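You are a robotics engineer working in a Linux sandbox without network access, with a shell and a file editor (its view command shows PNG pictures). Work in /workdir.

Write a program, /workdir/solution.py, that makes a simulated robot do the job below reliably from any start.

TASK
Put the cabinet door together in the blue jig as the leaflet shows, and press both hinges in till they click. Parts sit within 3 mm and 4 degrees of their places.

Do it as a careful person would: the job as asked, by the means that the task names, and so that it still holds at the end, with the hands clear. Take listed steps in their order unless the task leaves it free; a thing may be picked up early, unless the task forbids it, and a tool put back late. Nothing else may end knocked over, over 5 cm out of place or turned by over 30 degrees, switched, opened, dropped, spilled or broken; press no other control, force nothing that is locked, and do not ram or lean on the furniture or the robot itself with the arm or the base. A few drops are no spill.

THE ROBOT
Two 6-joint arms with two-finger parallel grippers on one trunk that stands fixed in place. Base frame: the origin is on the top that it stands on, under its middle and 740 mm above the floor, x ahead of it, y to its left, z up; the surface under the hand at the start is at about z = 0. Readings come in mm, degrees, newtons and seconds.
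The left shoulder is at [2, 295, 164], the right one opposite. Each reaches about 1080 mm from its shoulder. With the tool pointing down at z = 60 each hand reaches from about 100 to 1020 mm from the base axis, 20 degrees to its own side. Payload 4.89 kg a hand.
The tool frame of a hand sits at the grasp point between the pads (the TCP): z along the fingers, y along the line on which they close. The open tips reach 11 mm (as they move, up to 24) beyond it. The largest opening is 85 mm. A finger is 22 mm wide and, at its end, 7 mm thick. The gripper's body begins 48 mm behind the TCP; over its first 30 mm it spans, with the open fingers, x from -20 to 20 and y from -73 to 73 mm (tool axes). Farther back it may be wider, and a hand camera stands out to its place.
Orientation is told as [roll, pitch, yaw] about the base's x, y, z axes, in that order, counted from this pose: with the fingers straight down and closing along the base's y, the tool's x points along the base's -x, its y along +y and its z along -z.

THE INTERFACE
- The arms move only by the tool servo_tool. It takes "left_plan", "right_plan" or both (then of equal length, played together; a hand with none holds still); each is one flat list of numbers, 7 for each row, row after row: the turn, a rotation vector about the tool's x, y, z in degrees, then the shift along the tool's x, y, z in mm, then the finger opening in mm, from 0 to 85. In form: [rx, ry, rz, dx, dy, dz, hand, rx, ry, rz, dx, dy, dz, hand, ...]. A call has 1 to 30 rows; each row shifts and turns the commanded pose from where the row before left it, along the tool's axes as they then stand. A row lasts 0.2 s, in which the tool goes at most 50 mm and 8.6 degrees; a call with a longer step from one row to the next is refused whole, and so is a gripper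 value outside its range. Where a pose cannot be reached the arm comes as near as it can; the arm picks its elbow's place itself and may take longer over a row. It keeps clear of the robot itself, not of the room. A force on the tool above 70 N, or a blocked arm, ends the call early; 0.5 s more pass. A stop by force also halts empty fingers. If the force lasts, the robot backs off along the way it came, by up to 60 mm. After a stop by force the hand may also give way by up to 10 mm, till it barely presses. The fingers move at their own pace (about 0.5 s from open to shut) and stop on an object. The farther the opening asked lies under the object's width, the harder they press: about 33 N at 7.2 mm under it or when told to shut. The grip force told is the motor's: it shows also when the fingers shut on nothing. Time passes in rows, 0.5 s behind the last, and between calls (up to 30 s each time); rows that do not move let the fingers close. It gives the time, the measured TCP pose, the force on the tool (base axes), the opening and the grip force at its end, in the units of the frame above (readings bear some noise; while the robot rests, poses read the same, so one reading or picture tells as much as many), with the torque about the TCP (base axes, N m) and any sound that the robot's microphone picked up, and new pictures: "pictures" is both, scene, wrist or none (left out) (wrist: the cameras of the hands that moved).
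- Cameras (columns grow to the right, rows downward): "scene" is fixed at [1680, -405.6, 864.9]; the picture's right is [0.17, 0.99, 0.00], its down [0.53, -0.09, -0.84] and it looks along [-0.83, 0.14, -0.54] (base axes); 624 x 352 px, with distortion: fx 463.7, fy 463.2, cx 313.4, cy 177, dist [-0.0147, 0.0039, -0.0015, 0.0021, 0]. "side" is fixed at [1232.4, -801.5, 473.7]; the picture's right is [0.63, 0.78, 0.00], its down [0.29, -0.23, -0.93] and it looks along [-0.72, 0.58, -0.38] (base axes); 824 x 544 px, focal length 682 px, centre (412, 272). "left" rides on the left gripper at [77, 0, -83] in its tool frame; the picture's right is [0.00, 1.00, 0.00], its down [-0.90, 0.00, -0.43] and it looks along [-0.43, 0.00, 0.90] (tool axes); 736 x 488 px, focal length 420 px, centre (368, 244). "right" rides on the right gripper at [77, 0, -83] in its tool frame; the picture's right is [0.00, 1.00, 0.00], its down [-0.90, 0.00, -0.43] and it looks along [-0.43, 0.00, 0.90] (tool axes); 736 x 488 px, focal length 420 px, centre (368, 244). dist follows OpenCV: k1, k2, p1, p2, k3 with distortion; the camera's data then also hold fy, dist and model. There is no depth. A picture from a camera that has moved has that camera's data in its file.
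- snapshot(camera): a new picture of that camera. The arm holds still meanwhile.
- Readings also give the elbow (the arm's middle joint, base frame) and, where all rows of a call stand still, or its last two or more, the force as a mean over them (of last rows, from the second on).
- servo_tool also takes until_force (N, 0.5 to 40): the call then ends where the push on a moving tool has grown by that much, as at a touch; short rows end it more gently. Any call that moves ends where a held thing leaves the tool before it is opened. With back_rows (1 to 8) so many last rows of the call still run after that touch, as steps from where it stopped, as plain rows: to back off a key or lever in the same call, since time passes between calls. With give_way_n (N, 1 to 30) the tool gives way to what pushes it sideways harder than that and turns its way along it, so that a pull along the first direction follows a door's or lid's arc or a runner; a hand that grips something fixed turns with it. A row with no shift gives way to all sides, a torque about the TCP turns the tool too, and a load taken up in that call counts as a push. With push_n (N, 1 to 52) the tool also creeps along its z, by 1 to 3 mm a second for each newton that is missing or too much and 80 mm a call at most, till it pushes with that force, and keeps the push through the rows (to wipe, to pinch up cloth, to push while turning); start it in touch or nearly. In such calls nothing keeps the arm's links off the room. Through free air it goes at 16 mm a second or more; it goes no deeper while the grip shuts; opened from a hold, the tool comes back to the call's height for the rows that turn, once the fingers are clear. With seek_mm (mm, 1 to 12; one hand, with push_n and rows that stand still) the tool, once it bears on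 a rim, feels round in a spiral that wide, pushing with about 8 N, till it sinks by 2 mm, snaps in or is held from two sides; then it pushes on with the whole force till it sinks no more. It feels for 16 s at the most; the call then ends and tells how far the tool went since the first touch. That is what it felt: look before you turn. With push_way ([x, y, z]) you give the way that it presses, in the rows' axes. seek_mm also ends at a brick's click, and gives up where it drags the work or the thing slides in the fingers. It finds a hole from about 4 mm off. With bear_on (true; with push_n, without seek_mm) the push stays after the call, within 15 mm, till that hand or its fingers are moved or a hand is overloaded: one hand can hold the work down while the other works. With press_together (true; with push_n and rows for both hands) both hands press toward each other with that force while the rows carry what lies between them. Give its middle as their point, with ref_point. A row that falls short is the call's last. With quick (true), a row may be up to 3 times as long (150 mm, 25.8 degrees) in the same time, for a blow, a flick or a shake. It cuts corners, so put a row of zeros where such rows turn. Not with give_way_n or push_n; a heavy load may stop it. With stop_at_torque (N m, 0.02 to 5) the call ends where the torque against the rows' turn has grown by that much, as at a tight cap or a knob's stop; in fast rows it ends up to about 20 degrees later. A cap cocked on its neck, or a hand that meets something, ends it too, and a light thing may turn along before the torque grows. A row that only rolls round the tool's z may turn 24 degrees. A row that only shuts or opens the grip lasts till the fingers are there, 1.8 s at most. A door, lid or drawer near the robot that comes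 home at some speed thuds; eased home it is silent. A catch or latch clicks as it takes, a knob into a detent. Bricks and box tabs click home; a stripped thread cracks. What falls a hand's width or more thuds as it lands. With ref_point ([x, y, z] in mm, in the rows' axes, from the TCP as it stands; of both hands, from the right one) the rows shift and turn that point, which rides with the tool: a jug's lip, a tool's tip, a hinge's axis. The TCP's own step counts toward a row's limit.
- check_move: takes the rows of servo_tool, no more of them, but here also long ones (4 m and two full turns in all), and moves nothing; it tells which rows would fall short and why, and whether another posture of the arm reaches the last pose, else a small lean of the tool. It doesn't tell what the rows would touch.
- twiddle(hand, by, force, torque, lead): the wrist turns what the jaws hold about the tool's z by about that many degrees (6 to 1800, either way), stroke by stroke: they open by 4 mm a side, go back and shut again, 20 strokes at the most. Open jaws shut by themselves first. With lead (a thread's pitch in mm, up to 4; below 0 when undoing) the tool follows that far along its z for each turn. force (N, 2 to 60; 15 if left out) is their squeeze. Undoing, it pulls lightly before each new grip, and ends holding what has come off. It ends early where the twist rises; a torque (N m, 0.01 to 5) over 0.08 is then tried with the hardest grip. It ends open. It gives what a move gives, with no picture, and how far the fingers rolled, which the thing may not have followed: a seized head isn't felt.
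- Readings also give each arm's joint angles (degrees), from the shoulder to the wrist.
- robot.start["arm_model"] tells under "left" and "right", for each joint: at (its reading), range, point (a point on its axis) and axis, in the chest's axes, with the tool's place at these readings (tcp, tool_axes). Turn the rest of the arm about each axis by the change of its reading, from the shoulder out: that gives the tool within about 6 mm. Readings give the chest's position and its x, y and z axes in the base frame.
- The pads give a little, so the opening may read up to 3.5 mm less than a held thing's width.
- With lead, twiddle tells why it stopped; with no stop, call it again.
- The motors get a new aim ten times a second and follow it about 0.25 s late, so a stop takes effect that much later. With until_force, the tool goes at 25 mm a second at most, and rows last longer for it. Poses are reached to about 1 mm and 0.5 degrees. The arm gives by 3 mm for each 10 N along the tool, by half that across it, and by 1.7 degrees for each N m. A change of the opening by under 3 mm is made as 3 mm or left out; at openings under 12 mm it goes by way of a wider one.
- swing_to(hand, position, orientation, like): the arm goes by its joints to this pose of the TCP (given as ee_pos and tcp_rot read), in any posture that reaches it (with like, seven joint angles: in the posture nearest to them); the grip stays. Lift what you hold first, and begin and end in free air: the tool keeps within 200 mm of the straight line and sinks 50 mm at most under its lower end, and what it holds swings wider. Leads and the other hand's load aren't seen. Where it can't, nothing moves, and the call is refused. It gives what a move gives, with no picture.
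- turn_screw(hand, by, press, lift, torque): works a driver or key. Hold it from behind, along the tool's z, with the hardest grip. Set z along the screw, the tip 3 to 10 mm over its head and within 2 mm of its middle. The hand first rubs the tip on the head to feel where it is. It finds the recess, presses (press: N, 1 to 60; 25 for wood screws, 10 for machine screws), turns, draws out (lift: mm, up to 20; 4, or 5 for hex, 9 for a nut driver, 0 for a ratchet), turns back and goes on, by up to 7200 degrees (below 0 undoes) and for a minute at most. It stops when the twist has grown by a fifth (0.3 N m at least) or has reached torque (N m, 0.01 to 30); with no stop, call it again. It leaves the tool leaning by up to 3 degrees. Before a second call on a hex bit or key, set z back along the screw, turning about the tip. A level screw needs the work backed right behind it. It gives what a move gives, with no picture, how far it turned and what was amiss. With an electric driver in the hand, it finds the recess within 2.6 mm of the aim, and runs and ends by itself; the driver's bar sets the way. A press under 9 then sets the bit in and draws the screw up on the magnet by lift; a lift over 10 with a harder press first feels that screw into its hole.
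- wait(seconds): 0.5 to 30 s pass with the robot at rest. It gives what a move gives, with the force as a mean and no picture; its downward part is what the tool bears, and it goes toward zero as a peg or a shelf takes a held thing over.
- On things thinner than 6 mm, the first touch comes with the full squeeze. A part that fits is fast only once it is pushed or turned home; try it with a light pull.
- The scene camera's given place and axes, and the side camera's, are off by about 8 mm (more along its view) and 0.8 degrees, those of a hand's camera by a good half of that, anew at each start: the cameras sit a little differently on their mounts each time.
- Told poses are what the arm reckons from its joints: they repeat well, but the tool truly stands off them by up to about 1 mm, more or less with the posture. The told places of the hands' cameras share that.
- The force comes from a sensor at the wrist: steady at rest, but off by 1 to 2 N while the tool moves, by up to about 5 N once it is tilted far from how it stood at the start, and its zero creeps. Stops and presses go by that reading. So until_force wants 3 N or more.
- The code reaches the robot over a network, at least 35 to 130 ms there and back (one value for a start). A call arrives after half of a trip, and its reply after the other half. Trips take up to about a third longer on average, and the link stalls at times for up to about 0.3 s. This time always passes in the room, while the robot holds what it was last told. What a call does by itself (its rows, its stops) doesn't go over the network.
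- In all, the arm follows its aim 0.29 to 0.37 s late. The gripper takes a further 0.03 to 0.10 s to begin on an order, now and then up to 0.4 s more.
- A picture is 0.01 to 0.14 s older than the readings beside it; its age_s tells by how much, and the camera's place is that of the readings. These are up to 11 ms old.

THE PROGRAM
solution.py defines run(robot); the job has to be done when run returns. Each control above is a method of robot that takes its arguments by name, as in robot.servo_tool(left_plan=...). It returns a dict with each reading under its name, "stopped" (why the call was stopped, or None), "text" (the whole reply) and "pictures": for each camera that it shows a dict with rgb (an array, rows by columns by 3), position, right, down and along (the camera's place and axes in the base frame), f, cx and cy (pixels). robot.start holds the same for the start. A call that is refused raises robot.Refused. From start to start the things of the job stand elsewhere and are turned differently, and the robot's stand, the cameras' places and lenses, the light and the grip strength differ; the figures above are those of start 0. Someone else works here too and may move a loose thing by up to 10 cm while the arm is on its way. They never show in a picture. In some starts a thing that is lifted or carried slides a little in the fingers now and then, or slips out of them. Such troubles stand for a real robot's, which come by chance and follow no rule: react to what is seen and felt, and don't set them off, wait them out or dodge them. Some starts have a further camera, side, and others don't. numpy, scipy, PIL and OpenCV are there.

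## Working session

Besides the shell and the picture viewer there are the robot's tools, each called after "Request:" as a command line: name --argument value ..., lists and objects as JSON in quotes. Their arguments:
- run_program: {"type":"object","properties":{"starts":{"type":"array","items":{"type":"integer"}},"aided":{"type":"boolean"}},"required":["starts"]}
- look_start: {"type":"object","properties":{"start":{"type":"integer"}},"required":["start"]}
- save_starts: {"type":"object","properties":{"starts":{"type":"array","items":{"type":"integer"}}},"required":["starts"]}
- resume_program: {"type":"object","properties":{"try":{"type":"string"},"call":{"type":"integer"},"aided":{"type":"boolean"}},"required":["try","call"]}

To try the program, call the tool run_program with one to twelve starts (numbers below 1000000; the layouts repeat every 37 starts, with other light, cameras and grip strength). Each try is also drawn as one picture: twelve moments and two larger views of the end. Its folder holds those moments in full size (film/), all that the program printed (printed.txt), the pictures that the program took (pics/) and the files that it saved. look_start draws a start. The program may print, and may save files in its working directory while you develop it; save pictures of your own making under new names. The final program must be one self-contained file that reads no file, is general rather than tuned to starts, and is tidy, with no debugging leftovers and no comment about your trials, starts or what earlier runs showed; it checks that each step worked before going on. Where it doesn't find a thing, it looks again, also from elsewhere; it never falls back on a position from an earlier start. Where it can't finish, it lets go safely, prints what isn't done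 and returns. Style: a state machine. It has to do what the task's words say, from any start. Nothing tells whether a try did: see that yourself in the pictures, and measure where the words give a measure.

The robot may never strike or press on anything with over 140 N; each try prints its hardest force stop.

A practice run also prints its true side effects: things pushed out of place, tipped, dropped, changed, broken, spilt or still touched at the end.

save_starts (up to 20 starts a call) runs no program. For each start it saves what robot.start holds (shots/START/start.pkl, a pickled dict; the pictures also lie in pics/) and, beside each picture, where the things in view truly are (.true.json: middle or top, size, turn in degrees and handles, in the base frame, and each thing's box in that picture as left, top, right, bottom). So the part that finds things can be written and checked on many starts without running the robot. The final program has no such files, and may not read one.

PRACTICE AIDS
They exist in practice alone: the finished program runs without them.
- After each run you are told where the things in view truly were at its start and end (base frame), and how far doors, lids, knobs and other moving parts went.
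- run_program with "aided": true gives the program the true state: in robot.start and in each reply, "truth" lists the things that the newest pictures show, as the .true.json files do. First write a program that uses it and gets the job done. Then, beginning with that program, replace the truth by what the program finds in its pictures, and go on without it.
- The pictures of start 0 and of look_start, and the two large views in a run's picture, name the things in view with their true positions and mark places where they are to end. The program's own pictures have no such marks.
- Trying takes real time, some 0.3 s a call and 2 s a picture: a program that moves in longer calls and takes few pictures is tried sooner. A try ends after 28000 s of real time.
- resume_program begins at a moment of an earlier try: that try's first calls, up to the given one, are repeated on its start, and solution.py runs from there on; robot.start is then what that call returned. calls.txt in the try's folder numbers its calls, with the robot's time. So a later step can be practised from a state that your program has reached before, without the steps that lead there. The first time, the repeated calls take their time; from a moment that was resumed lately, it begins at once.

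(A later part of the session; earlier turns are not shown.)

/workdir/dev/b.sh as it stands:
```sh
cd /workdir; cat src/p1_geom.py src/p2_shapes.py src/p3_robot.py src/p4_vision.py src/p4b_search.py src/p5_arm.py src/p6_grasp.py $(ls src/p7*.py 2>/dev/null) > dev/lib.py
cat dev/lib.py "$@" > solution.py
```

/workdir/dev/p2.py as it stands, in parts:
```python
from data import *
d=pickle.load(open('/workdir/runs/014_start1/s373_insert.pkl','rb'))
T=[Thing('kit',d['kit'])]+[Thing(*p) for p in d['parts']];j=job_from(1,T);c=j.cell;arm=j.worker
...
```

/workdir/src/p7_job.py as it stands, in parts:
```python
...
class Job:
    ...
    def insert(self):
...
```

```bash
        self.part = self.target = self.place = None     # the part at hand, its place, and where it goes now
        self.grip = self.next_grip = self.then = None   # how it is held, and the state that follows its carrying
        self.alike, self.trail = np.eye(4), []
        self.setbacks = 0

    def run(self):
        state, troubles = self.survey, 0
        for _ in range(400):
            note('STATE', state.__name__, self.cell.readings['time_s'], CALLS[0]), dump(self, state.__name__)  #D
            try:
                state = state()
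            except Trouble as trouble:
                print(f'{state.__name__}: {trouble}')
                state, troubles = self.recover, troubles + 1
            if state is None or troubles > MOST_TROUBLES:
                break
        self.finish()

    def again(self, state, reason):
        """Names a state to go back to, but only a few times in a row."""
        self.setbacks += 1
        note('again', reason)  #D
        if self.setbacks > 4:
            raise Trouble(reason)
        return state

    # ---- what is known

    @property
    def places(self):
        return sum(self.leaflet, [])

    @property
    def fitted(self):
        return [place.part for place in self.places if place.part]

    def loose(self, kind=None):
        return [p for p in self.cell.parts if p not in self.fitted and kind in (None, p.kind)]

    def goal(self, place):
        """The pose for a place, taking in how the parts stand that it joins."""
        kit = self.cell.kit.pose
        if place in self.hinges and self.upper.part:
            return self.upper.part.pose @ inv(self.upper.pose) @ place.pose
        if place.kind == 'rail' and self.lower.part:
            stile = inv(kit) @ self.lower.part.pose
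            aside = stile[1, 3] + stile[1, 0] / stile[0, 0] * place.pose[0, 3] - DOOR_Y
            return kit @ shift(0, aside, 0) @ place.pose
        if place in (self.panel, self.upper) and all(rail.part for rail in self.rails):
            left, right = (moved(inv(kit) @ rail.part.pose, np.array([[-19, 0, 57.0]]))[0] for rail in self.rails)
            middle, yaw = (left + right) / 2, np.degrees(np.arctan2(*(right - left)[1::-1]))
            return kit @ shift(middle[0] * (place is self.panel), middle[1], place.pose[2, 3]) @ turn(Z, yaw)
        return kit @ place.pose

    def goals(self, place):
        gates = place.gates @ self.cell.kit.pose[:3, :3].T
        return [(self.goal(place) @ alike, gates) for alike in ALIKE[place.kind]]

    def nearest_alike(self, part, place):
        return min(ALIKE[part.kind], key=lambda alike: gap(self.goal(place) @ alike, part.pose)[1])

    def sits(self, part, place):
        """Whether the part is in this place, with a margin to what the task allows."""
        T = self.goal(place) if place in self.hinges else self.cell.kit.pose @ place.pose
        distance, angle = gap(T @ self.nearest_alike(part, place), part.pose)
        return distance < 2.3 + 2 * place.short and angle < 3 + 2 * place.short

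    def tool_at(self, offset):
        """The tool's pose that puts the held part at this offset from where it is going."""
        return shift(self.cell.kit.pose[:3, :3] @ offset) @ self.goal(self.place) @ self.alike @ inv(self.worker.grasp)

    def off(self):  #D
        step = to_step(inv(self.goal(self.place) @ self.alike) @ self.part.pose).reshape(2, 3)  #D
        return (step @ (inv(self.cell.kit.pose) @ self.goal(self.place) @ self.alike)[:3, :3].T).ravel()  #D
  #D
    def lying_in(self, poses, shape, depth, but):
        """A loose part that a shape at one of these poses would enter by more than this depth."""
        points = moved(np.array(poses), shape.skin)
        return next((p for p in self.loose() if p is not but and p.solids.distance(points).min() < -depth), None)

    def lying_on(self, part):
        return self.lying_in([shift(0, 0, h) @ part.pose for h in (8, 16, 28)], part.shape, 3, part)

    # ---- looking

    def look_round(self, wishes):
        views = []
        for hand, *where in wishes:
            self.cell.park(self.cell.arms[other(hand)])
            views.append(self.cell.look_from(self.cell.arms[hand], *map(np.array, where)))
        return [view for view in views if view]

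    def is_there(self, part, views, slack=1.5 * SETTLED):
        """Whether new pictures show the part where it is thought to be, or can't show it."""
        cell, seen = self.cell, Thing(part.kind, part.pose, slack)
        others = cell.things([part])
        align(views, [seen], [8, 6, 4, 3, 3], hiding=others, wobble=len(views) == 1)
        credible = is_credible(seen, [Clues(view, cell.kit, others[1:], part.middle) for view in views], others)
        note('there', part.kind, seen.support, seen.seen, seen.cover, to_step(inv(part.pose) @ seen.pose))  #D
        if not credible: shot(cell, views[:3], 'there', seen)  #D
        return credible or seen.seen < 60

    def fit_door(self, views, held=()):
        """Fits the jig and the parts in it to new pictures."""
        cell = self.cell
        for part in self.fitted:
            part.slack = SETTLED
        things = [cell.kit, *self.fitted, *held]
        align(views, things, [5, 4, 4, 3, 3, 2, 2], hiding=cell.things(things)[1:], wobble=True)

    def review_door(self, views):
        """Strikes off the parts that have left their places, from the top down to the first that bears."""
        self.fit_door(views)
        for step in self.leaflet[::-1]:
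            for place in step:
                if place.part and not (self.sits(place.part, place) and self.is_there(place.part, views)):
                    place.part, place.clicked = None, False
            if any(place.part for place in step):
                return

    def find_parts(self, views):
        """Finds the loose parts, first where they were and then anywhere; gives those that aren't found."""
        cell = self.cell
        for finder in (refit, search):
            for part in self.loose():
                if (part.pose is None) == (finder is search):
                    found = finder(part if finder is refit else part.kind, views, cell.kit, cell.things([part])[1:])
                    part.pose = found.pose if found else None
        missing = [f'a {part.kind}' for part in cell.parts if part.pose is None]
        if not missing and len(self.loose('plain stile')) == 2 and not self.find_bores(views):
            return ['the bores']
        return missing

    def find_bores(self, views):
        cell, guesses = self.cell, []
        for stile, axis in itertools.product(self.loose('plain stile'), (X, Y)):
            plain, bored = (Thing(kind, T, SETTLED / 10) for kind, T in
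                            (('plain stile', stile.pose), ('bored stile', stile.pose @ turn(axis, 180))))
            for thing in (plain, bored):
                align(views, [thing], [2], hiding=cell.things([stile]))
            guesses.append((bored.evidence - plain.evidence, stile, bored))
        note('bores', np.array([g[0] for g in guesses]))  #D
        gain, stile, bored = max(guesses, key=lambda guess: guess[0])
        if gain > 15:
            cell.parts[cell.parts.index(stile)] = bored
        return gain > 15

    def measure(self, count, focus=None, ahead=()):
        """Measures the held part against the jig and the parts in it, from the hand and from aside.

        ahead are the tool poses that the watching arm has to leave free.
        """
        cell, arm, part = self.cell, self.worker, self.part
        slack = np.array([6, 6, 6, 1, 1, 1.0])
        slack[self.grip.axis::3] = 1.5, 5
        others, views = cell.things([part]), [cell.view(arm.hand)]
        before = part.pose  #D
        for count in (count, 1, 2):
            with arm.supposed(arm.tool, *ahead):
                views += cell.look_at(self.watcher, part, count, focus, 0.1)
            poses = [part.pose] + slid_poses(part, arm.tool, views, cell.kit, others[1:])
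            fits = [Thing(part.kind, T, slack) for T in poses]
            for fit in fits:
                align(views, [fit], [5, 4, 3, 3, 2, 2], hiding=others)
            part.pose, part.slack = max(fits, key=lambda fit: fit.support - 0.06 * (fit is not fits[0])).pose, slack
            self.fit_door(views, [part])
            note('measured', to_step(inv(before) @ part.pose), 'sup', part.support, int(part.seen), 'kit', cell.kit.support)  #D
            shot(cell, views, 'measure', part)  #D
            if part.support > 0.6 and len(views) > 1:
                arm.grasp = inv(arm.tool) @ part.pose
                return
        raise Trouble(f'the {part.kind} is not made out in the hand')

    def measure_for_place(self, count):
        """Measures the held part, above all its leading end."""
        depth = moved(inv(self.cell.kit.pose) @ self.part.pose, self.part.shape.corners) @ self.place.way
        home = self.tool_at(np.zeros(3))
        self.measure(count, self.part.shape.corners[depth > depth.max() - 10],
                     [self.tool_at(self.place.gates[-1]), home, home @ shift(0, 0, -BACKING[-1])])

    # ---- leading a held part

    def lead(self, target, way, home=False):
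        """Leads the held part step by step to a tool pose, yielding sideways to what guides it.

        Tells whether it got there.  A part that is going home is led on till it bears.
        """
        arm = self.worker
        rest = arm.probe(arm.aim)
        length = left = (target - arm.tool)[:3, 3] @ way
        step, aside, checks = 3.0, np.zeros(3), 0
        while checks < 4 and not arm.stopped:
            force, torque = arm.probe(shift(way * min(step, left + 1.5 * home) + aside) @ arm.aim) - rest
            left, push, twist = (target - arm.tool)[:3, 3] @ way, -force @ way, abs(torque @ arm.tool[:3, 1])
            R = self.cell.kit.pose[:3, :3]  #D
            note('lead', self.off(), force @ R, torque @ R)  #D
            if left < 1 and (push > 2.5 or left < -1 or not home):
                return True
            aside = force + way * push
            aside = np.clip((aside - np.clip(aside, -0.6, 0.6)) / 4, -0.6, 0.6)
            step = 3.0 if length - left < 16 else np.clip(left - 12, 3, 20)
            if push > 7 or twist > 0.2:
                step, checks = (-1.0, 1.5)[checks % 2], checks + 1
        return False

    def retrace(self):
        """Takes the held part back by the gates that it has passed."""
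        while self.trail:
            self.worker.feel(self.trail.pop(), 15, 4)

    # ---- states

    def survey(self):
        """Finds the kit, fits the cameras' seats to it, and finds all parts."""
        cell, kit = self.cell, self.cell.kit
        if kit.pose is None:
            pictures = cell.robot.start['pictures']
            kit.pose = spot_kit([cell.view(camera, pictures[camera]) for camera in pictures if camera != 'side'])
        cell.unknown = Solids.around([box((-520, 520), (-220, 170), (0, 150)),
                                      box((-200, 200), (0, 140), (0, 250))]).at(kit.pose)
        views = self.look_round(sorted(OVERVIEW + DOOR_VIEWS * bool(self.fitted), key=lambda wish: wish[0]))
        if len(views) < 3:
            raise Trouble('the arms do not get over the board')
        if not self.fitted:
            kit.pose = spot_kit(views)
        kit.slack = np.array([30, 30, 2, 0.1, 0.1, 3])
        align(views, [kit], np.repeat([16, 12, 8, 6, 5, 3, 2], 3), cell.mounts, self.fitted, wobble=True)
        kit.slack = None
        note('kit', to_step(kit.pose), kit.support, [to_step(m) for m in cell.mounts.values()])  #D
        if kit.support < 0.5:
            raise Trouble('the board with the jig is not found')
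        self.review_door(views)
        missing = self.find_parts(views)
        for _ in range(2):
            if missing:
                note('missing', missing)  #D
                targets = np.c_[np.linspace(450, -450, 6), RNG.uniform(-150, 150, 6), np.zeros(6)]
                views += self.look_round((HANDS[int(at[0] < 0)], at + RNG.normal(0, 70, 3) * (1, 1, 0) + 340 * Z, at, -Y)
                                         for at in targets)
                self.fit_door(views)
                missing = self.find_parts(views)
        shot(cell, views, 'survey')  #D
        if missing:
            raise Trouble(f'not found: {", ".join(missing)}')
        for part in cell.parts:
            part.slack = SETTLED
        align(views, cell.things(), [3, 3, 3, 2, 2], cell.mounts, wobble=True)
        for place in self.places:
            for part in self.loose(place.kind):
                if not place.part and self.sits(part, place):
                    place.part, part.pose = part, part.pose @ self.nearest_alike(part, place)
        cell.unknown = None
        [tell(cell, p) for p in cell.parts]  #D
        return self.choose

    def choose(self):
        """Picks the next place by the leaflet and the part for it, or a part that has to make way first."""
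        cell = self.cell
        self.worker, self.watcher, self.setbacks = cell.arms['right'], cell.arms['left'], 0
        cell.park(self.watcher)
        if any(place.part and not place.clicked for place in self.hinges):
            return self.press
        places = next(filter(None, ([place for place in step if not place.part] for step in self.leaflet)), None)
        if not places:
            return self.check
        parts = self.loose(places[0].kind)
        merits = np.zeros((len(parts), len(places)))
        if len(parts) > 1:
            for i, part in enumerate(parts):
                taking = takeable(cell, self.worker, part, GRIPS[part.kind])
                merits[i] = [best_merit(placeable(cell, self.worker, part, taking, self.goals(place))) for place in places]
            merits = merits * 1.1 + merits[::-1, ::-1] - [[50 * bool(self.lying_on(part))] for part in parts]
        i, k = np.unravel_index(merits.argmax(), merits.shape)
        self.part, self.target = parts[i], places[k]
        T, gates = self.goals(self.target)[0]
        way = [shift(gate) @ T for gate in [*gates, gates[-1] / 2, np.zeros(3)]]
        hindrance = self.lying_on(self.part) or self.lying_in(way, self.part.shape, -2, self.part)
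        if hindrance:
            self.part, self.target = self.lying_on(hindrance) or hindrance, None
        note('choose', self.part.kind, merits.ravel(), self.target and self.target.pose[:3, 3])  #D
        return self.locate

    def locate(self):
        """Looks closely at the part from two sides."""
        cell, part = self.cell, self.part
        views, known = cell.look_at(self.worker, part, 2), cell.things([part])[1:]
        found = views and refit(part, views, cell.kit, known)
        shot(cell, views, 'locate', found or part)  #D
        if found:
            part.pose = found.pose
            tell(cell, found)  #D
            return self.plan
        found = views and search(part.kind, views[-1:], cell.kit, known, part.middle)
        if not found:
            raise Trouble(f'the {part.kind} is not where it was')
        part.pose = found.pose
        tell(cell, found)  #D
        return self.again(self.locate, f'the {part.kind} is not made out')

    def plan(self):
        """Finds a grip that brings the part to its place, or else to where it can be taken for that."""
        cell, part = self.cell, self.part
        for _ in HANDS:
            with self.watcher.supposed(PARKED[self.watcher.hand]):
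                taking = takeable(cell, self.worker, part, GRIPS[part.kind])
                self.grip = taking and next(filter(None, self.options(taking)), None)
            if self.grip:
                grip = self.grip  #D
                note('plan', self.worker.hand, self.then.__name__, grip.merits, grip.openings, grip.tools[:3, 3], grip.tools[:3, 2], grip.tools[:3, 0], to_step(inv(cell.kit.pose) @ grip.goal[0]))  #D
                cell.park(self.watcher)
                return self.take
            self.worker, self.watcher = self.watcher, self.worker
        neighbour = self.lying_in([part.pose], part.shape, -35, part)
        if not neighbour or not self.target:
            raise Trouble(f'no grip is found for the {part.kind}')
        self.part, self.target = neighbour, None
        return self.locate

    def options(self, taking):
        """Grips for the part, one for each thing that can be done with it; sets what follows its carrying."""
        cell, arm, part = self.cell, self.worker, self.part
        goals = self.goals(self.target) if self.target else []
        stands = [s for s in self.stands if s.kind == part.kind and gap(part.pose, self.goal(s))[0] > 10]
        self.then = self.line_up
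        for self.place in [self.target, *stands] if self.target else stands * (part.kind == 'panel'):
            yield first_feasible(cell, arm, part, placeable(cell, arm, part, taking, self.goals(self.place)))
        self.then = self.lay_down
        yield first_feasible(cell, arm, part, layable(cell, arm, part, taking, goals))
        self.then, self.place = self.hand_over, self.target
        for grip, self.next_grip in meetings(cell, arm, self.watcher, part, taking, goals)[:10]:
            yield grip if is_feasible(cell, arm, part, grip) else None

    def take(self):
        cell, arm, part = self.cell, self.worker, self.part
        tool = part.pose @ self.grip.tools
        arm.grip(self.grip.openings)
        arm.travel(tool @ shift(0, 0, -BACKING[-1]))
        if not self.is_there(part, [cell.view(arm.hand)]):
            return self.again(self.locate, f'the {part.kind} has moved')
        if not arm.feel(tool, 8, 3) or not self.is_there(part, [cell.view(arm.hand)]):
            note('not arrived', arm.stopped, to_step(inv(tool) @ arm.tool))  #D
            arm.slide(tool @ shift(0, 0, -BACKING[-1]))
            return self.again(self.locate, f'the fingers do not get round the {part.kind}')
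        arm.settle(tool)
        arm.grip(0)
        note('gripped', arm.opening, arm.force, to_step(inv(tool) @ arm.tool))  #D
        if abs(arm.opening + 1 - self.grip.width) > 3:
            arm.grip(max(self.grip.openings, arm.opening + 6))
            arm.withdraw()
            return self.again(self.locate, f'the fingers do not close on the {part.kind}')
        arm.held, arm.grasp, arm.width = part, inv(arm.tool) @ part.pose, arm.opening
        if self.watcher.held:
            self.watcher.let_go()
            cell.park(self.watcher)
        elif not arm.feel(shift(0, 0, LIFT) @ arm.aim, 20, 4):
            arm.slide(tool, 3)
            arm.let_go()
            raise Trouble(f'the {part.kind} does not come free')
        note('lifted', arm.opening, arm.force)  #D
        return self.carry

    def carry(self):
        T, gates = self.grip.goal
        self.worker.travel(shift(gates[0]) @ T @ inv(self.worker.grasp))
        self.setbacks = 0
        return self.then

    def hand_over(self):
        """The watching hand takes the part from the working one, and goes on with it."""
        self.measure(2)
        self.worker.settle(self.grip.goal[0] @ inv(self.worker.grasp))
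        self.worker, self.watcher, self.grip, self.then = self.watcher, self.worker, self.next_grip, self.line_up
        return self.take

    def lay_down(self):
        arm = self.worker
        arm.feel(shift(0, 0, -LIFT - 8) @ arm.aim, 4, 3)
        note('laid', to_step(inv(self.grip.goal[0]) @ self.part.pose), arm.stopped)  #D
        arm.let_go()
        self.part.pose = self.grip.goal[0]
        return self.survey if self.cell.unknown else self.choose

    def line_up(self):
        """Takes the part from gate to gate, and measures it at each."""
        cell, arm, part, gates = self.cell, self.worker, self.part, self.place.gates
        self.alike = self.nearest_alike(part, self.place)
        for i, gate in enumerate(gates):
            if i and not self.lead(self.tool_at(gate), unit((self.tool_at(gate) - arm.tool)[:3, 3])):
                self.retrace()
                return self.again(self.line_up, f'the {part.kind} meets something on its way')
            self.measure_for_place(2 if i == len(gates) - 1 else 1)
            with self.watcher.supposed(PARKED[self.watcher.hand]):
                stations = [self.tool_at(offset)[None] for offset in (*gates, np.zeros(3))]
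                if room(cell.space(arm, None, [part], NO_LOAD), stations, -1.5, 0)[0] < -1.5:
                    raise Trouble(f'the {part.kind} has slid too far in the fingers')
            arm.settle(self.tool_at(gate), 0.4)
            self.trail.append(arm.aim)
            note('gate', i, self.off())  #D
        return self.insert

    def insert(self):
        arm, place = self.worker, self.place
        way = self.cell.kit.pose[:3, :3] @ place.way
        nudge = np.cross(place.way, RNG.normal(size=3)) * 0.25 * self.setbacks
        mouth = self.tool_at(nudge - place.way * (place.mouth + 1.5))
        if arm.feel(mouth):
            arm.settle(mouth, 0.4)
        self.lead(self.tool_at(nudge - place.way * place.short), way, True)
        self.measure_for_place(1)
        note('seated', self.off())  #D
        distance, angle = gap(self.tool_at(-place.way * place.short) @ arm.grasp, self.part.pose)
        if distance > 1.8 or angle > 2 + place.short:
            self.retrace()
            return self.again(self.line_up, f'the {self.part.kind} does not go home')
        self.trail = []
        return self.release

    def release(self):
        cell, part, place = self.cell, self.part, self.place
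        self.worker.let_go()
        part.slack = SETTLED
        views = [cell.view(hand) for hand in HANDS]
        self.fit_door(views, [part])
        note('released', self.off(), part.support)  #D
        shot(self.cell, views, 'released', self.part)  #D
        if part.support < 0.5 or not self.sits(part, place):
            raise Trouble(f'the {part.kind} has not stayed in its place')
        if place is self.target:
            place.part, part.pose = part, part.pose @ self.alike
        cell.park(self.watcher)
        return self.survey if cell.unknown else self.choose if place.part or not self.target else self.locate

    def press(self):
        """Squeezes a hinge's wing and the stile between the fingers till the hinge clicks."""
        cell, arm = self.cell, self.worker
        place = next(place for place in self.hinges if place.part and not place.clicked)
        tools = pliers(cell, arm, place.part, self.goal(place))
        if not len(tools):
            raise Trouble('the fingers do not get at the hinge')
        tool = tools[self.setbacks % len(tools)]
        arm.grip(PLIERS_OPENING)
        arm.travel(tool @ shift(0, 0, -BACKING[-1]))
        if arm.feel(tool, 6, 3):
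            rest, closing = arm.probe(arm.aim)[0], tool[:3, 1]
            for opening in (24, 20, 0):
                arm.grip(opening)
                arm.probe(shift(closing * ((arm.force - rest) @ closing) / 8) @ arm.aim)
                note('squeeze', arm.opening, arm.reading('gripper_force'), arm.force - rest, cell.clicks)  #D
            place.clicked = cell.clicks > sum(hinge.clicked for hinge in self.hinges)
            arm.grip(PLIERS_OPENING)
        arm.withdraw()
        if not place.clicked:
            return self.again(self.press, 'the hinge does not click')
        place.part.pose = self.goal(place)
        return self.choose

    def check(self):
        """Looks at the finished door."""
        views = self.look_round(DOOR_VIEWS)
        self.review_door(views)
        shot(self.cell, views, 'check')  #D
        [tell(self.cell, p) for p in self.cell.parts]  #D
        if self.loose():
            raise Trouble('the door is not as it should be')
        return None

    def recover(self):
        """After a step that went wrong: frees the hands, so that everything can be looked at anew."""
        cell = self.cell
        if self.watcher.held:
            self.worker, self.watcher = self.watcher, self.worker
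        for arm in (self.watcher, self.worker):
            if not arm.held and cell.space(arm).clearance(arm.joints)[0] < 15:
                arm.grip(arm.opening + 14)
                arm.withdraw()
        cell.park(self.watcher)
        if not self.worker.held:
            self.trail = []
            return self.survey
        self.retrace()
        return self.set_aside

    def set_aside(self):
        """Finds a place to put the held part down as it is held."""
        cell, arm, part = self.cell, self.worker, self.worker.held
        held = [Grips(self.grip.axis, arm.width, inv(arm.grasp)[None], np.zeros(1))]
        self.part, self.target, self.place = part, None, self.stands[-1]
        if part.kind == 'panel':
            choice, self.then = placeable(cell, arm, part, held, self.goals(self.place)), self.line_up
        else:
            choice, self.then = layable(cell, arm, part, held), self.lay_down
        for self.grip in ranked(choice)[:10]:
            T, gates = self.grip.goal
            if cell.space(arm).route(arm.tool, shift(gates[0]) @ T @ self.grip.tools) is not None:
                return self.carry
        raise Trouble(f'no place is found to put the {part.kind} down')

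    def finish(self):
        """Lets go safely, takes the hands clear, and tells what is not done."""
        for arm in self.cell.arms.values():
            with contextlib.suppress(Trouble):
                if arm.held:
                    arm.feel(shift(0, 0, -arm.tool[2, 3]) @ arm.aim, 4, 4)
                    arm.let_go()
            with contextlib.suppress(Trouble):
                self.cell.park(arm)
        for place in self.places:
            if not place.part:
                print(f'Not done: a {place.kind} is not in its place.')
            elif place in self.hinges and not place.clicked:
                print('Not done: a hinge has not clicked.')


MOST_TROUBLES = 3


def run(robot):
    Job(robot).run()
E
python - <<'E'
def sub(f,a,b):
    s=open(f).read(); assert s.count(a)==1,(f,a,s.count(a)); open(f,'w').write(s.replace(a,b))
sub('src/p6_grasp.py','def room(space, stations, least):','def room(space, stations, least, spare=JOINT_SPARE):')
sub('src/p6_grasp.py','space.linkage.joints(tools[live], JOINT_SPARE)','space.linkage.joints(tools[live], spare)')
sub('src/p4_vision.py','''    best = climb(poses, merit, [25 * flat, 10 * flat, 3 * flat], [30, 8, 3])[:1]
    return best[0], merit(best)[0]''','''    return climb(poses, merit, [25 * flat, 10 * flat, 3 * flat], [30, 8, 3])[0]''')
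sub('src/p4_vision.py','from the green of the board and the blue of the jig; and how well it fits.','from the green of the board and the blue of the jig.')
f='dev/dbg.py'
sub(f,"then=getattr(job, 'then', None) and job.then.__name__)","then=getattr(job, 'then', None) and job.then.__name__,\n             next_grip=job.next_grip and job.next_grip.__dict__, clicked=[p.clicked for p in job.places], clicks=c.clicks, trail=job.trail)")
sub(f,"grip=g and g.__dict__","grip=g.__dict__ if g else None")
sub(f,"    job.survey = getattr(job, d['state'])\n    job.run()","""    if d.get('next_grip'): job.next_grip = Grips(**d['next_grip'])
    for p, k in zip(job.places, d.get('clicked', [])): p.clicked = k
    c.clicks, job.trail = d.get('clicks', 0), d.get('trail', [])
    first = getattr(job, d['state'])
    def once():
        del job.survey
        return first
    job.survey = once
    job.run()""")
sub(f,"    SHOTS[0] += 1\n","    SHOTS[0] += 1\n    if not views: return\n")
sub(f,"    cv2.imwrite('d%02d_%s.jpg' % (SHOTS[0], name), np.hstack(ims), [1, 93])","    ims += [ims[0] * 0] * (-len(ims) % 3 if len(ims) > 3 else 0)\n    cv2.imwrite('d%02d_%s.jpg' % (SHOTS[0], name), np.vstack([np.hstack(ims[i:i + 3]) for i in range(0, len(ims), 3)]), [1, 90])")
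E
sh dev/b.sh dev/dbg.py; python -m pyflakes solution.py 2>/dev/null; python -c "import solution"; grep -n "look_at\|let_go\|Dropped" src/*.py
```

```text
src/p5_arm.py:118:    def let_go(self):
src/p5_arm.py:206:    def look_at(self, arm, thing, count, focus=None, steepest=0.6, nearest=205):
src/p7_job.py:205:                views += cell.look_at(self.watcher, part, count, focus, 0.1)
src/p7_job.py:331:        views, known = cell.look_at(self.worker, part, 2), cell.things([part])[1:]
src/p7_job.py:398:            self.watcher.let_go()
src/p7_job.py:402:            arm.let_go()
src/p7_job.py:424:        arm.let_go()
src/p7_job.py:465:        self.worker.let_go()
src/p7_job.py:549:                    arm.let_go()
```

```bash
cd /workdir; cat > dev/ed.py <<'E'
def sub(f,a,b):
    f='/workdir/'+f
    s=open(f).read(); assert s.count(a)==1,(f,a,s.count(a)); open(f,'w').write(s.replace(a,b))
J='src/p7_job.py'
E
python - <<'E'
import sys;sys.path.insert(0,'dev')
from ed import *
sub(J,"        self.setbacks = 0\n\n    def run","        self.setbacks, self.in_doubt = 0, True\n\n    def run")
sub(J,"        cell.unknown = None\n","        cell.unknown, self.in_doubt = None, False\n")
sub(J,"        if any(place.part and not place.clicked for place in self.hinges):\n","        if self.in_doubt:\n            return self.survey\n        if any(place.part and not place.clicked for place in self.hinges):\n")
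sub(J,"        return self.survey if self.cell.unknown else self.choose\n","        return self.choose\n")
sub(J,"        return self.survey if cell.unknown else self.choose if place.part or not self.target else self.locate\n","        return self.locate if self.target and not place.part else self.choose\n")
sub(J,"        cell = self.cell\n        if self.watcher.held:\n","        cell, self.in_doubt = self.cell, True\n        if self.watcher.held:\n")
sub('dev/dbg.py',"    c.clicks, job.trail =","    job.in_doubt = False\n    c.clicks, job.trail =")
E
sh dev/b.sh dev/dbg.py
```

```text
(no output)
```

Request:
run_program --starts '[1,0,2,8]'

```text
start 1: the program ran to its end; ended at 1164 s after 560 calls; force stops 0; side effects: none; picture: runs/020_start1/film.png
truly, at the start (base frame, mm): plain stile middle [575.0, -146.0, 41.0], turned 135.0 degrees; tenoned rail middle [781.0, -418.0, 22.0], turned 23.0 degrees; tenoned rail middle [670.0, -366.0, 22.0], turned 139.0 degrees; door panel middle [297.0, -7.0, 74.0], turned 135.0 degrees; bored stile middle [622.0, -99.0, 41.0], turned -45.0 degrees; press-in hinge middle [404.0, 7.0, 29.0], turned 120.0 degrees; press-in hinge middle [421.0, 148.0, 22.0], turned -53.0 degrees; door leaflet middle [514.0, -565.0, 133.0], turned 129.0 degrees; door jig middle [484.0, -237.0, 119.0], turned 135.0 degrees; door kit board middle [534.0, -187.0, 17.0], turned 135.0 degrees
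truly, at the end (base frame, mm): plain stile middle [506.0, -217.0, 53.0], turned 135.0 degrees; tenoned rail middle [420.0, -131.0, 134.0], turned -45.0 degrees; tenoned rail middle [592.0, -302.0, 134.0], turned 136.0 degrees; door panel middle [529.0, -209.0, 85.0], turned -45.0 degrees; bored stile middle [622.0, -99.0, 41.0], turned -45.0 degrees; press-in hinge middle [403.0, 6.0, 29.0], turned 120.0 degrees; press-in hinge middle [422.0, 149.0, 22.0], turned -53.0 degrees; door leaflet middle [514.0, -565.0, 133.0], turned 129.0 degrees; door jig middle [484.0, -238.0, 119.0], turned 135.0 degrees; carton leaflet middle [296.0, -687.0, 133.0], turned -45.0 degrees
0.    0.03]
lead [ -0.36 -11.57 140.21  -0.21   0.35   0.02] [-0.07 -0.49 -0.  ] [ 0.07 -0.01  0.04]
lead [ -0.64  -9.45 137.81  -0.21   0.35   0.02] [-0.14 -0.14  0.4 ] [ 0.01 -0.01  0.02]
lead [ -0.    -6.55 135.61  -0.21   0.35   0.02] [-0.   -0.14 -0.1 ] [-0.01 -0.01  0.03]
lead [ -0.15  -4.29 134.01  -0.21   0.35   0.02] [-0.21 -0.64 -0.3 ] [ 0.08 -0.05  0.03]
lead [  0.35  -2.66 132.02  -0.21   0.35   0.02] [-0.21 -0.35 -0.1 ] [ 0.04 -0.04  0.02]
lead [ -0.22  -0.4  129.62  -0.21   0.35   0.02] [-0.   -0.57 -0.  ] [ 0.08 -0.    0.03]
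measured [-0.03 -0.18  0.45 -0.14  0.09  0.16] sup 0.80 338 kit 0.87
gate 1 [ -0.14  -0.16 129.18  -0.05   0.05  -0.13]
STATE insert 1100.20 530
lead [  0.76  -0.7  121.5    0.24  -0.35   0.35] [0.14 0.57 0.1 ] [-0.08 -0.01  0.02]
lead [  0.83  -1.06 119.1    0.24  -0.35   0.35] [ 0.14  0.   -0.3 ] [ 0.01 -0.01  0.01]
lead [  0.73  -0.96 116.39   0.14  -0.15   0.42] [ 0.57 -0.14  2.  ] [0.01 0.15 0.02]
lead [  0.92  -1.38 114.58   0.14   0.05   0.42] [1.35 0.35 4.  ] [-0.06  0.15  0.02]
lead [  0.56  -0.75 111.08   0.14   0.05   0.42] [1.63 0.35 4.2 ] [-0.08  0.21  0.04]
lead [  0.52  -0.84 111.29   0.24  -0.15   0.45] [0.21 0.07 1.9 ] [-0.02  0.15  0.05]
lead [  0.96  -0.53 109.09   0.14  -0.05   0.52] [ 2.12 -0.71  4.2 ] [-0.04  0.21  0.1 ]
lead [  1.6   -0.74 107.69   0.14  -0.05   0.52] [ 1.35 -0.21  4.  ] [-0.06  0.17  0.06]
lead [ 1.94 -0.86 90.26  0.03  0.85  0.5 ] [ 6.16  0.49 11.4 ] [-0.11  0.63  0.05]
lead [ 1.94 -1.1  90.26  0.12  0.85  0.42] [2.41 0.28 9.3 ] [-0.08  0.63  0.03]
measured [-1.36  0.09  1.8  -0.14 14.64 -0.1 ] sup 0.91 191 kit 0.83
seated [ 1.09 -0.21 92.08 -0.4  15.48  0.13]
again the panel does not go home
STATE line_up 1132.60 549
measured [-0.19 -0.05  0.21  0.31  0.15  0.08] sup 0.97 202 kit 0.86
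line_up: the panel has slid too far in the fingers
STATE recover 1135.40 552
STATE set_aside 1142.70 554
set_aside: no place is found to put the panel down
STATE recover 1142.70 554
STATE set_aside 1142.70 554
set_aside: no place is found to put the panel down
STATE recover 1142.70 554
STATE set_aside 1142.70 554
set_aside: no place is found to put the panel down
   # 556 ["stopped in row 20 (right hand): the force on the tool changed by as much as was asked; the commanded pose now lies on the row's line, as far along as the tool got"] {}
Not done: a panel is not in its place.
Not done: a bored stile is not in its place.
Not done: a hinge is not in its place.
Not done: a hinge is not in its place.

start 0: the program ran to its end; ended at 1269 s after 581 calls; force stops 0; side effects: none; picture: runs/020_start0/film.png
truly, at the start (base frame, mm): plain stile middle [540.0, -182.0, 41.0], turned 135.0 degrees; tenoned rail middle [618.0, -426.0, 28.0], turned 172.0 degrees; tenoned rail middle [741.0, -455.0, 22.0], turned 85.0 degrees; door panel middle [262.0, -42.0, 74.0], turned 135.0 degrees; bored stile middle [587.0, -134.0, 41.0], turned -45.0 degrees; press-in hinge middle [394.0, 5.0, 29.0], turned -45.0 degrees; press-in hinge middle [342.0, 140.0, 22.0], turned 100.0 degrees; door leaflet middle [472.0, -601.0, 133.0], turned 131.0 degrees; door jig middle [449.0, -272.0, 119.0], turned 135.0 degrees; door kit board middle [499.0, -223.0, 17.0], turned 135.0 degrees
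truly, at the end (base frame, mm): plain stile middle [467.0, -249.0, 53.0], turned 135.0 degrees; tenoned rail middle [618.0, -426.0, 22.0], turned 172.0 degrees; tenoned rail middle [553.0, -336.0, 134.0], turned 135.0 degrees; door panel middle [261.0, -42.0, 74.0], turned 135.0 degrees; bored stile middle [586.0, -134.0, 41.0], turned -45.0 degrees; press-in hinge middle [393.0, 5.0, 29.0], turned -45.0 degrees; press-in hinge middle [342.0, 142.0, 22.0], turned 101.0 degrees; door leaflet middle [472.0, -601.0, 133.0], turned 131.0 degrees; door jig middle [446.0, -270.0, 119.0], turned 135.0 degrees
0.24   -0.09   -0.07  134.97] 0.85 [array([-4.04,  2.37, -5.02,  0.17, -0.44,  0.03]), array([-4.58, -0.26, -0.29,  0.29, -0.34,  0.16])]
there rail 0.81 1470.83 0.98 [-0.04  0.02 -0.15  0.11  0.11 -0.07]
   panel [293.9  39.7  74.9] x [-1.    0.   -0.01] up [-0.01 -0.01  1.  ] sup 0.94 1033 cover 0
   plain stile [ 0.4 40.8 52.8] x [ 1.  0. -0.] up [-0.    0.01  1.  ] sup 0.97 1648 cover 0
   bored stile [  -1.3 -124.9   40.5] x [ 1.  0. -0.] up [-0.  0.  1.] sup 0.92 1102 cover 0
   rail [-121.4   40.   134.6] x [-1.   -0.   -0.01] up [-0.01  0.    1.  ] sup 0.84 1470 cover 0
   rail [-229.8   58.9   22.9] x [-0.8 -0.6 -0. ] up [-0.  1.  0.] sup 0.86 1262 cover 0
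   hinge [ 234.  -109.9   26.8] x [0.   1.   0.01] up [ 0.01 -0.    1.  ] sup 0.85 1547 cover 0
   hinge [ 381.3 -132.    32. ] x [-0.62 -0.61 -0.49] up [-0.49 -0.35  0.8 ] sup 0.84 1105 cover 0
STATE choose 1157.10 546
choose rail [0.] [121.6  40.  134. ]
STATE locate 1157.10 546
   rail [-231.1   58.3   21.9] x [-0.8 -0.6  0. ] up [ 0.  1. -0.] sup 0.88 655 cover 1.00
STATE plan 1184.80 550
plan: no grip is found for the rail
STATE recover 1184.80 550
STATE survey 1184.80 550
kit [ 495.87 -221.88    0.09   -0.12   -0.09  134.93] 0.85 [array([-4.53,  2.8 , -5.06,  0.22, -0.44,  0.09]), array([-4.27, -0.41, -0.42,  0.26, -0.38,  0.17])]
there rail 0.80 1320.18 1.00 [ 0.01  0.01 -0.05  0.04  0.08 -0.03]
   panel [293.9  39.8  74.8] x [-1.    0.   -0.01] up [-0.01 -0.01  1.  ] sup 0.93 985 cover 0
   plain stile [ 0.5 40.8 52.6] x [ 1.  0. -0.] up [-0.    0.02  1.  ] sup 0.97 1711 cover 0
   bored stile [  -1.3 -124.8   40.1] x [ 1.  0. -0.] up [-0.  0.  1.] sup 0.95 814 cover 0
   rail [-121.5   40.   134.4] x [-1.   -0.   -0.01] up [-0.01  0.    1.  ] sup 0.83 1326 cover 0
   rail [-229.9   58.9   22.7] x [-0.8  -0.6  -0.01] up [-0.01  1.    0.  ] sup 0.87 1243 cover 0
   hinge [ 234.  -109.8   26.8] x [0.   1.   0.01] up [0.01 0.   1.  ] sup 0.86 1563 cover 0
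   hinge [ 381.3 -131.9   32.2] x [-0.62 -0.61 -0.5 ] up [-0.5  -0.35  0.8 ] sup 0.85 1236 cover 0
STATE choose 1237.60 575
choose rail [0.] [121.6  40.  134. ]
STATE locate 1237.60 575
   rail [-230.8   58.7   21.6] x [-0.8  -0.6  -0.01] up [-0.01  1.    0.  ] sup 0.80 693 cover 1.00
STATE plan 1263.70 580
plan: no grip is found for the rail
Not done: a rail is not in its place.
Not done: a panel is not in its place.
Not done: a bored stile is not in its place.
Not done: a hinge is not in its place.
Not done: a hinge is not in its place.

start 2: the program ran to its end; ended at 2749 s after 1203 calls; force stops 0; side effects: none; picture: runs/020_start2/film.png
truly, at the start (base frame, mm): plain stile middle [504.0, -146.0, 41.0], turned 135.0 degrees; tenoned rail middle [731.0, -306.0, 36.0], turned -5.0 degrees; tenoned rail middle [821.0, -326.0, 22.0], turned 29.0 degrees; door panel middle [226.0, -7.0, 74.0], turned 135.0 degrees; bored stile middle [551.0, -99.0, 41.0], turned -45.0 degrees; press-in hinge middle [358.0, 40.0, 29.0], turned -45.0 degrees; press-in hinge middle [235.0, 197.0, 17.0], turned -128.0 degrees; door jig middle [414.0, -237.0, 119.0], turned 135.0 degrees; door leaflet middle [515.0, -642.0, 133.0], turned 131.0 degrees; door kit board middle [463.0, -187.0, 17.0], turned 135.0 degrees
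truly, at the end (base frame, mm): plain stile middle [433.0, -217.0, 53.0], turned -45.0 degrees; tenoned rail middle [347.0, -131.0, 134.0], turned -45.0 degrees; tenoned rail middle [520.0, -303.0, 134.0], turned 135.0 degrees; door panel middle [434.0, -217.0, 132.0], turned -45.0 degrees; bored stile middle [435.0, -218.0, 215.0], turned -45.0 degrees; press-in hinge middle [384.0, -149.0, 244.0], turned -45.0 degrees; press-in hinge middle [536.0, -253.0, 47.0], turned -44.0 degrees; door leaflet middle [515.0, -642.0, 133.0], turned 131.0 degrees; door jig middle [412.0, -238.0, 119.0], turned 135.0 degrees; carton leaflet middle [225.0, -687.0, 133.0], turned -45.0 degrees
0.19  0.    0.04] [-0.49 -0.35  0.1 ] [ 0.01 -0.04 -0.05]
lead [-0.14 -6.92 -0.29 -0.19  0.    0.04] [-0.85 -0.71  0.6 ] [ 0.01 -0.06 -0.1 ]
lead [ 0.43 -3.81  0.12 -0.19  0.    0.04] [-0.21 -0.64  0.3 ] [ 0.01 -0.03 -0.04]
lead [ 0.17 -2.16  0.13 -0.39  0.    0.14] [-0.14 -4.39  0.49] [-0.07 -0.06  0.01]
measured [ 0.16 -0.63 -1.07 -0.18 -0.25  0.06] sup 0.71 375 kit 0.92
seated [ 0.33 -2.24 -0.33  0.43 -0.   -0.34]
STATE release 2204.00 1035
released [ 0.21 -2.4  -0.4   0.61 -0.08 -0.32] 0.75
STATE choose 2215.90 1040
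STATE press 2215.90 1040
squeeze 23.90 0.0 [ 0.1 -0.1  0.1] 1
squeeze 22.40 5.9 [ 0.4 -0.3  0.3] 1
   # 1050 ['heard: snap'] {'heard': 'snap'}
squeeze 21.30 30.4 [-0.1 -0.1  0.9] 2
STATE choose 2253.90 1053
STATE check 2253.90 1053
there hinge 0.83 511.77 0.00 [ 0.77  0.21  1.09 -0.24 -0.77  0.12]
there hinge 0.77 535.47 0.00 [ 0.33  0.33  0.22 -0.29 -0.48  0.42]
there bored stile 0.92 493.44 1.00 [-0.01 -0.12  0.12  0.1  -0.01 -0.02]
   panel [  0.2  39.8 133.6] x [ 1.    0.01 -0.  ] up [-0.    0.01  1.  ] sup 0.00 0 cover 0
   plain stile [ 0.8 40.4 52. ] x [1. 0. 0.] up [ 0.   -0.01  1.  ] sup 0.84 167 cover 0
   bored stile [ -1.9  39.8 215.7] x [ 1.  0. -0.] up [-0.    0.01  1.  ] sup 0.93 489 cover 0
   rail [121.6  40.8 134.2] x [ 1.  0. -0.] up [-0.  0.  1.] sup 0.85 206 cover 0
   rail [-121.1   39.4  134.6] x [-1. -0. -0.] up [-0. -0.  1.] sup 0.76 215 cover 0
   hinge [ 83.   29.8 220.9] x [ 0.   -0.01  1.  ] up [ 1.    0.   -0.01] sup 0.72 534 cover 0
   hinge [-86.8  29.9 221.1] x [-0. -0.  1.] up [ 1. -0. -0.] sup 0.69 516 cover 0
check: the door is not as it should be
STATE recover 2274.50 1060
STATE survey 2274.50 1060
kit [ 463.21 -187.47    0.49   -0.11   -0.32  134.98] 0.84 [array([ 5.35,  3.53, -0.44, -0.37, -0.17, -0.43]), array([-2.43,  5.17,  2.03,  0.6 , -0.18,  0.09])]
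there bored stile 0.90 972.90 1.00 [-0.01  0.   -0.01 -0.01 -0.02 -0.02]
missing ['a hinge', 'a hinge']
   # 1105 ['heard: pop, thud'] {'heard': 'pop, thud'}
missing ['a hinge', 'a hinge']
survey: not found: a hinge, a hinge
STATE recover 2473.20 1127
STATE survey 2513.70 1132
kit [ 463.37 -187.57    0.58   -0.11   -0.34  134.97] 0.82 [array([ 3.  ,  3.57, -0.55, -0.38,  0.07, -0.36]), array([-2.63,  5.1 ,  2.11,  0.59, -0.2 ,  0.09])]
there bored stile 0.82 1819.97 1.00 [-0.   -0.    0.    0.    0.01  0.01]
missing ['a hinge']
missing ['a hinge']
survey: not found: a hinge
Not done: a hinge is not in its place.
Not done: a hinge is not in its place.

start 8: the program ran to its end; ended at 296 s after 89 calls; force stops 0; side effects: none; picture: runs/020_start8/film.png
truly, at the start (base frame, mm): plain stile middle [427.0, 199.0, 10.0], turned 136.0 degrees; tenoned rail middle [776.0, -205.0, 22.0], turned 36.0 degrees; tenoned rail middle [864.0, -405.0, 18.0], turned 49.0 degrees; door panel middle [262.0, 28.0, 74.0], turned 135.0 degrees; bored stile middle [587.0, -64.0, 41.0], turned -45.0 degrees; press-in hinge middle [394.0, 76.0, 29.0], turned -45.0 degrees; press-in hinge middle [229.0, 193.0, 17.0], turned -106.0 degrees; door leaflet middle [548.0, -569.0, 133.0], turned 135.0 degrees; door jig middle [449.0, -201.0, 119.0], turned 135.0 degrees; door kit board middle [499.0, -152.0, 17.0], turned 135.0 degrees
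truly, at the end (base frame, mm): plain stile middle [415.0, -323.0, 34.0], turned -42.0 degrees; tenoned rail middle [776.0, -205.0, 22.0], turned 36.0 degrees; tenoned rail middle [864.0, -405.0, 18.0], turned 49.0 degrees; door panel middle [262.0, 28.0, 74.0], turned 135.0 degrees; bored stile middle [587.0, -64.0, 41.0], turned -45.0 degrees; press-in hinge middle [394.0, 76.0, 29.0], turned -45.0 degrees; press-in hinge middle [229.0, 193.0, 17.0], turned -106.0 degrees; door leaflet middle [547.0, -572.0, 133.0], turned 136.0 degrees; carton leaflet middle [261.0, -651.0, 133.0], turned -45.0 degrees; door jig middle [449.0, -201.0, 119.0], turned 135.0 degrees
793 cover 0
   plain stile [ 299.7 -197.7   10. ] x [ 1.    0.01 -0.  ] up [-0.    1.    0.02] sup 0.93 659 cover 0
   bored stile [  -0.1 -124.6   41.1] x [ 1. -0. -0.] up [-0. -0.  1.] sup 0.96 973 cover 0
   rail [-234.1 -158.1   22. ] x [ 0.15  0.99 -0.01] up [-0.01 -1.    0.  ] sup 0.90 1038 cover 0
   rail [-437.4  -79.5   18.2] x [-0.08  1.   -0.01] up [-0.01  0.99  0.15] sup 0.91 929 cover 0
   hinge [ 235.1 -109.8   27.2] x [0. 1. 0.] up [0.   0.01 1.  ] sup 0.86 1317 cover 0
   hinge [415.6 -65.6  23.2] x [ 0.77  0.51 -0.37] up [-0.37  0.22  0.9 ] sup 0.80 1093 cover 0
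STATE choose 149.20 49
choose plain stile [0.] [ 0.  40.  52.5]
STATE locate 149.20 49
   plain stile [ 298.8 -197.8    8.5] x [1.   0.01 0.01] up [ 0.01 -1.    0.02] sup 0.87 401 cover 1.00
STATE plan 183.50 55
plan right hand_over 1.96 81.00 [-25.   -19.48   0.  ] [0. 1. 0.] [-1.  0.  0.] [ 84.21 -98.45 316.35 -73.28  63.61 -64.07]
STATE take 183.50 55
there plain stile 1.00 98.00 1.00 [ 0.   -1.25  0.27  0.   -0.03  0.21]
there plain stile 1.00 62.00 1.00 [-0.   -1.2   0.36  0.01 -0.01  0.25]
gripped 56.90 [-0.2  0.6  0.9] [ 0.26 -0.56 -0.07 -0.06  0.15 -0.06]
lifted 56.90 [ 0.6  0.5 -2.8]
STATE carry 209.60 63
STATE hand_over 214.80 64
measured [-0.58 -1.97 -0.05 -1.31 -0.13  0.33] sup 0.59 680 kit 0.90
measured [-0.51 -1.89 -0.11 -1.32 -0.13  0.34] sup 0.60 881 kit 0.89
STATE take 240.90 72
there plain stile 0.51 180.67 0.00 [ 0.48 -0.14  0.23  0.03 -0.46  0.  ]
again the plain stile has moved
STATE locate 248.50 75
   plain stile [ 84.4 -98.3 317.2] x [ 0.13 -0.99  0.01] up [0.01 1.   0.01] sup 0.92 514 cover 1.00
STATE plan 262.60 81
plan left hand_over 2.31 81.00 [-25.    12.48   0.  ] [-0. -1.  0.] [-1.  0.  0.] [187.37 -85.07 314.66  29.43 -32.95 -68.88]
STATE take 274.50 82
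take: no free way for the left arm
STATE recover 276.20 83
STATE set_aside 281.40 84
set_aside: no place is found to put the plain stile down
STATE recover 281.40 84
STATE set_aside 281.40 84
set_aside: no place is found to put the plain stile down
   # 86 ["stopped in row 10 (right hand): the force on the tool changed by as much as was asked; the commanded pose now lies on the row's line, as far along as the tool got"] {}
Not done: a plain stile is not in its place.
Not done: a rail is not in its place.
Not done: a rail is not in its place.
Not done: a panel is not in its place.
Not done: a bored stile is not in its place.
Not done: a hinge is not in its place.
Not done: a hinge is not in its place.
```

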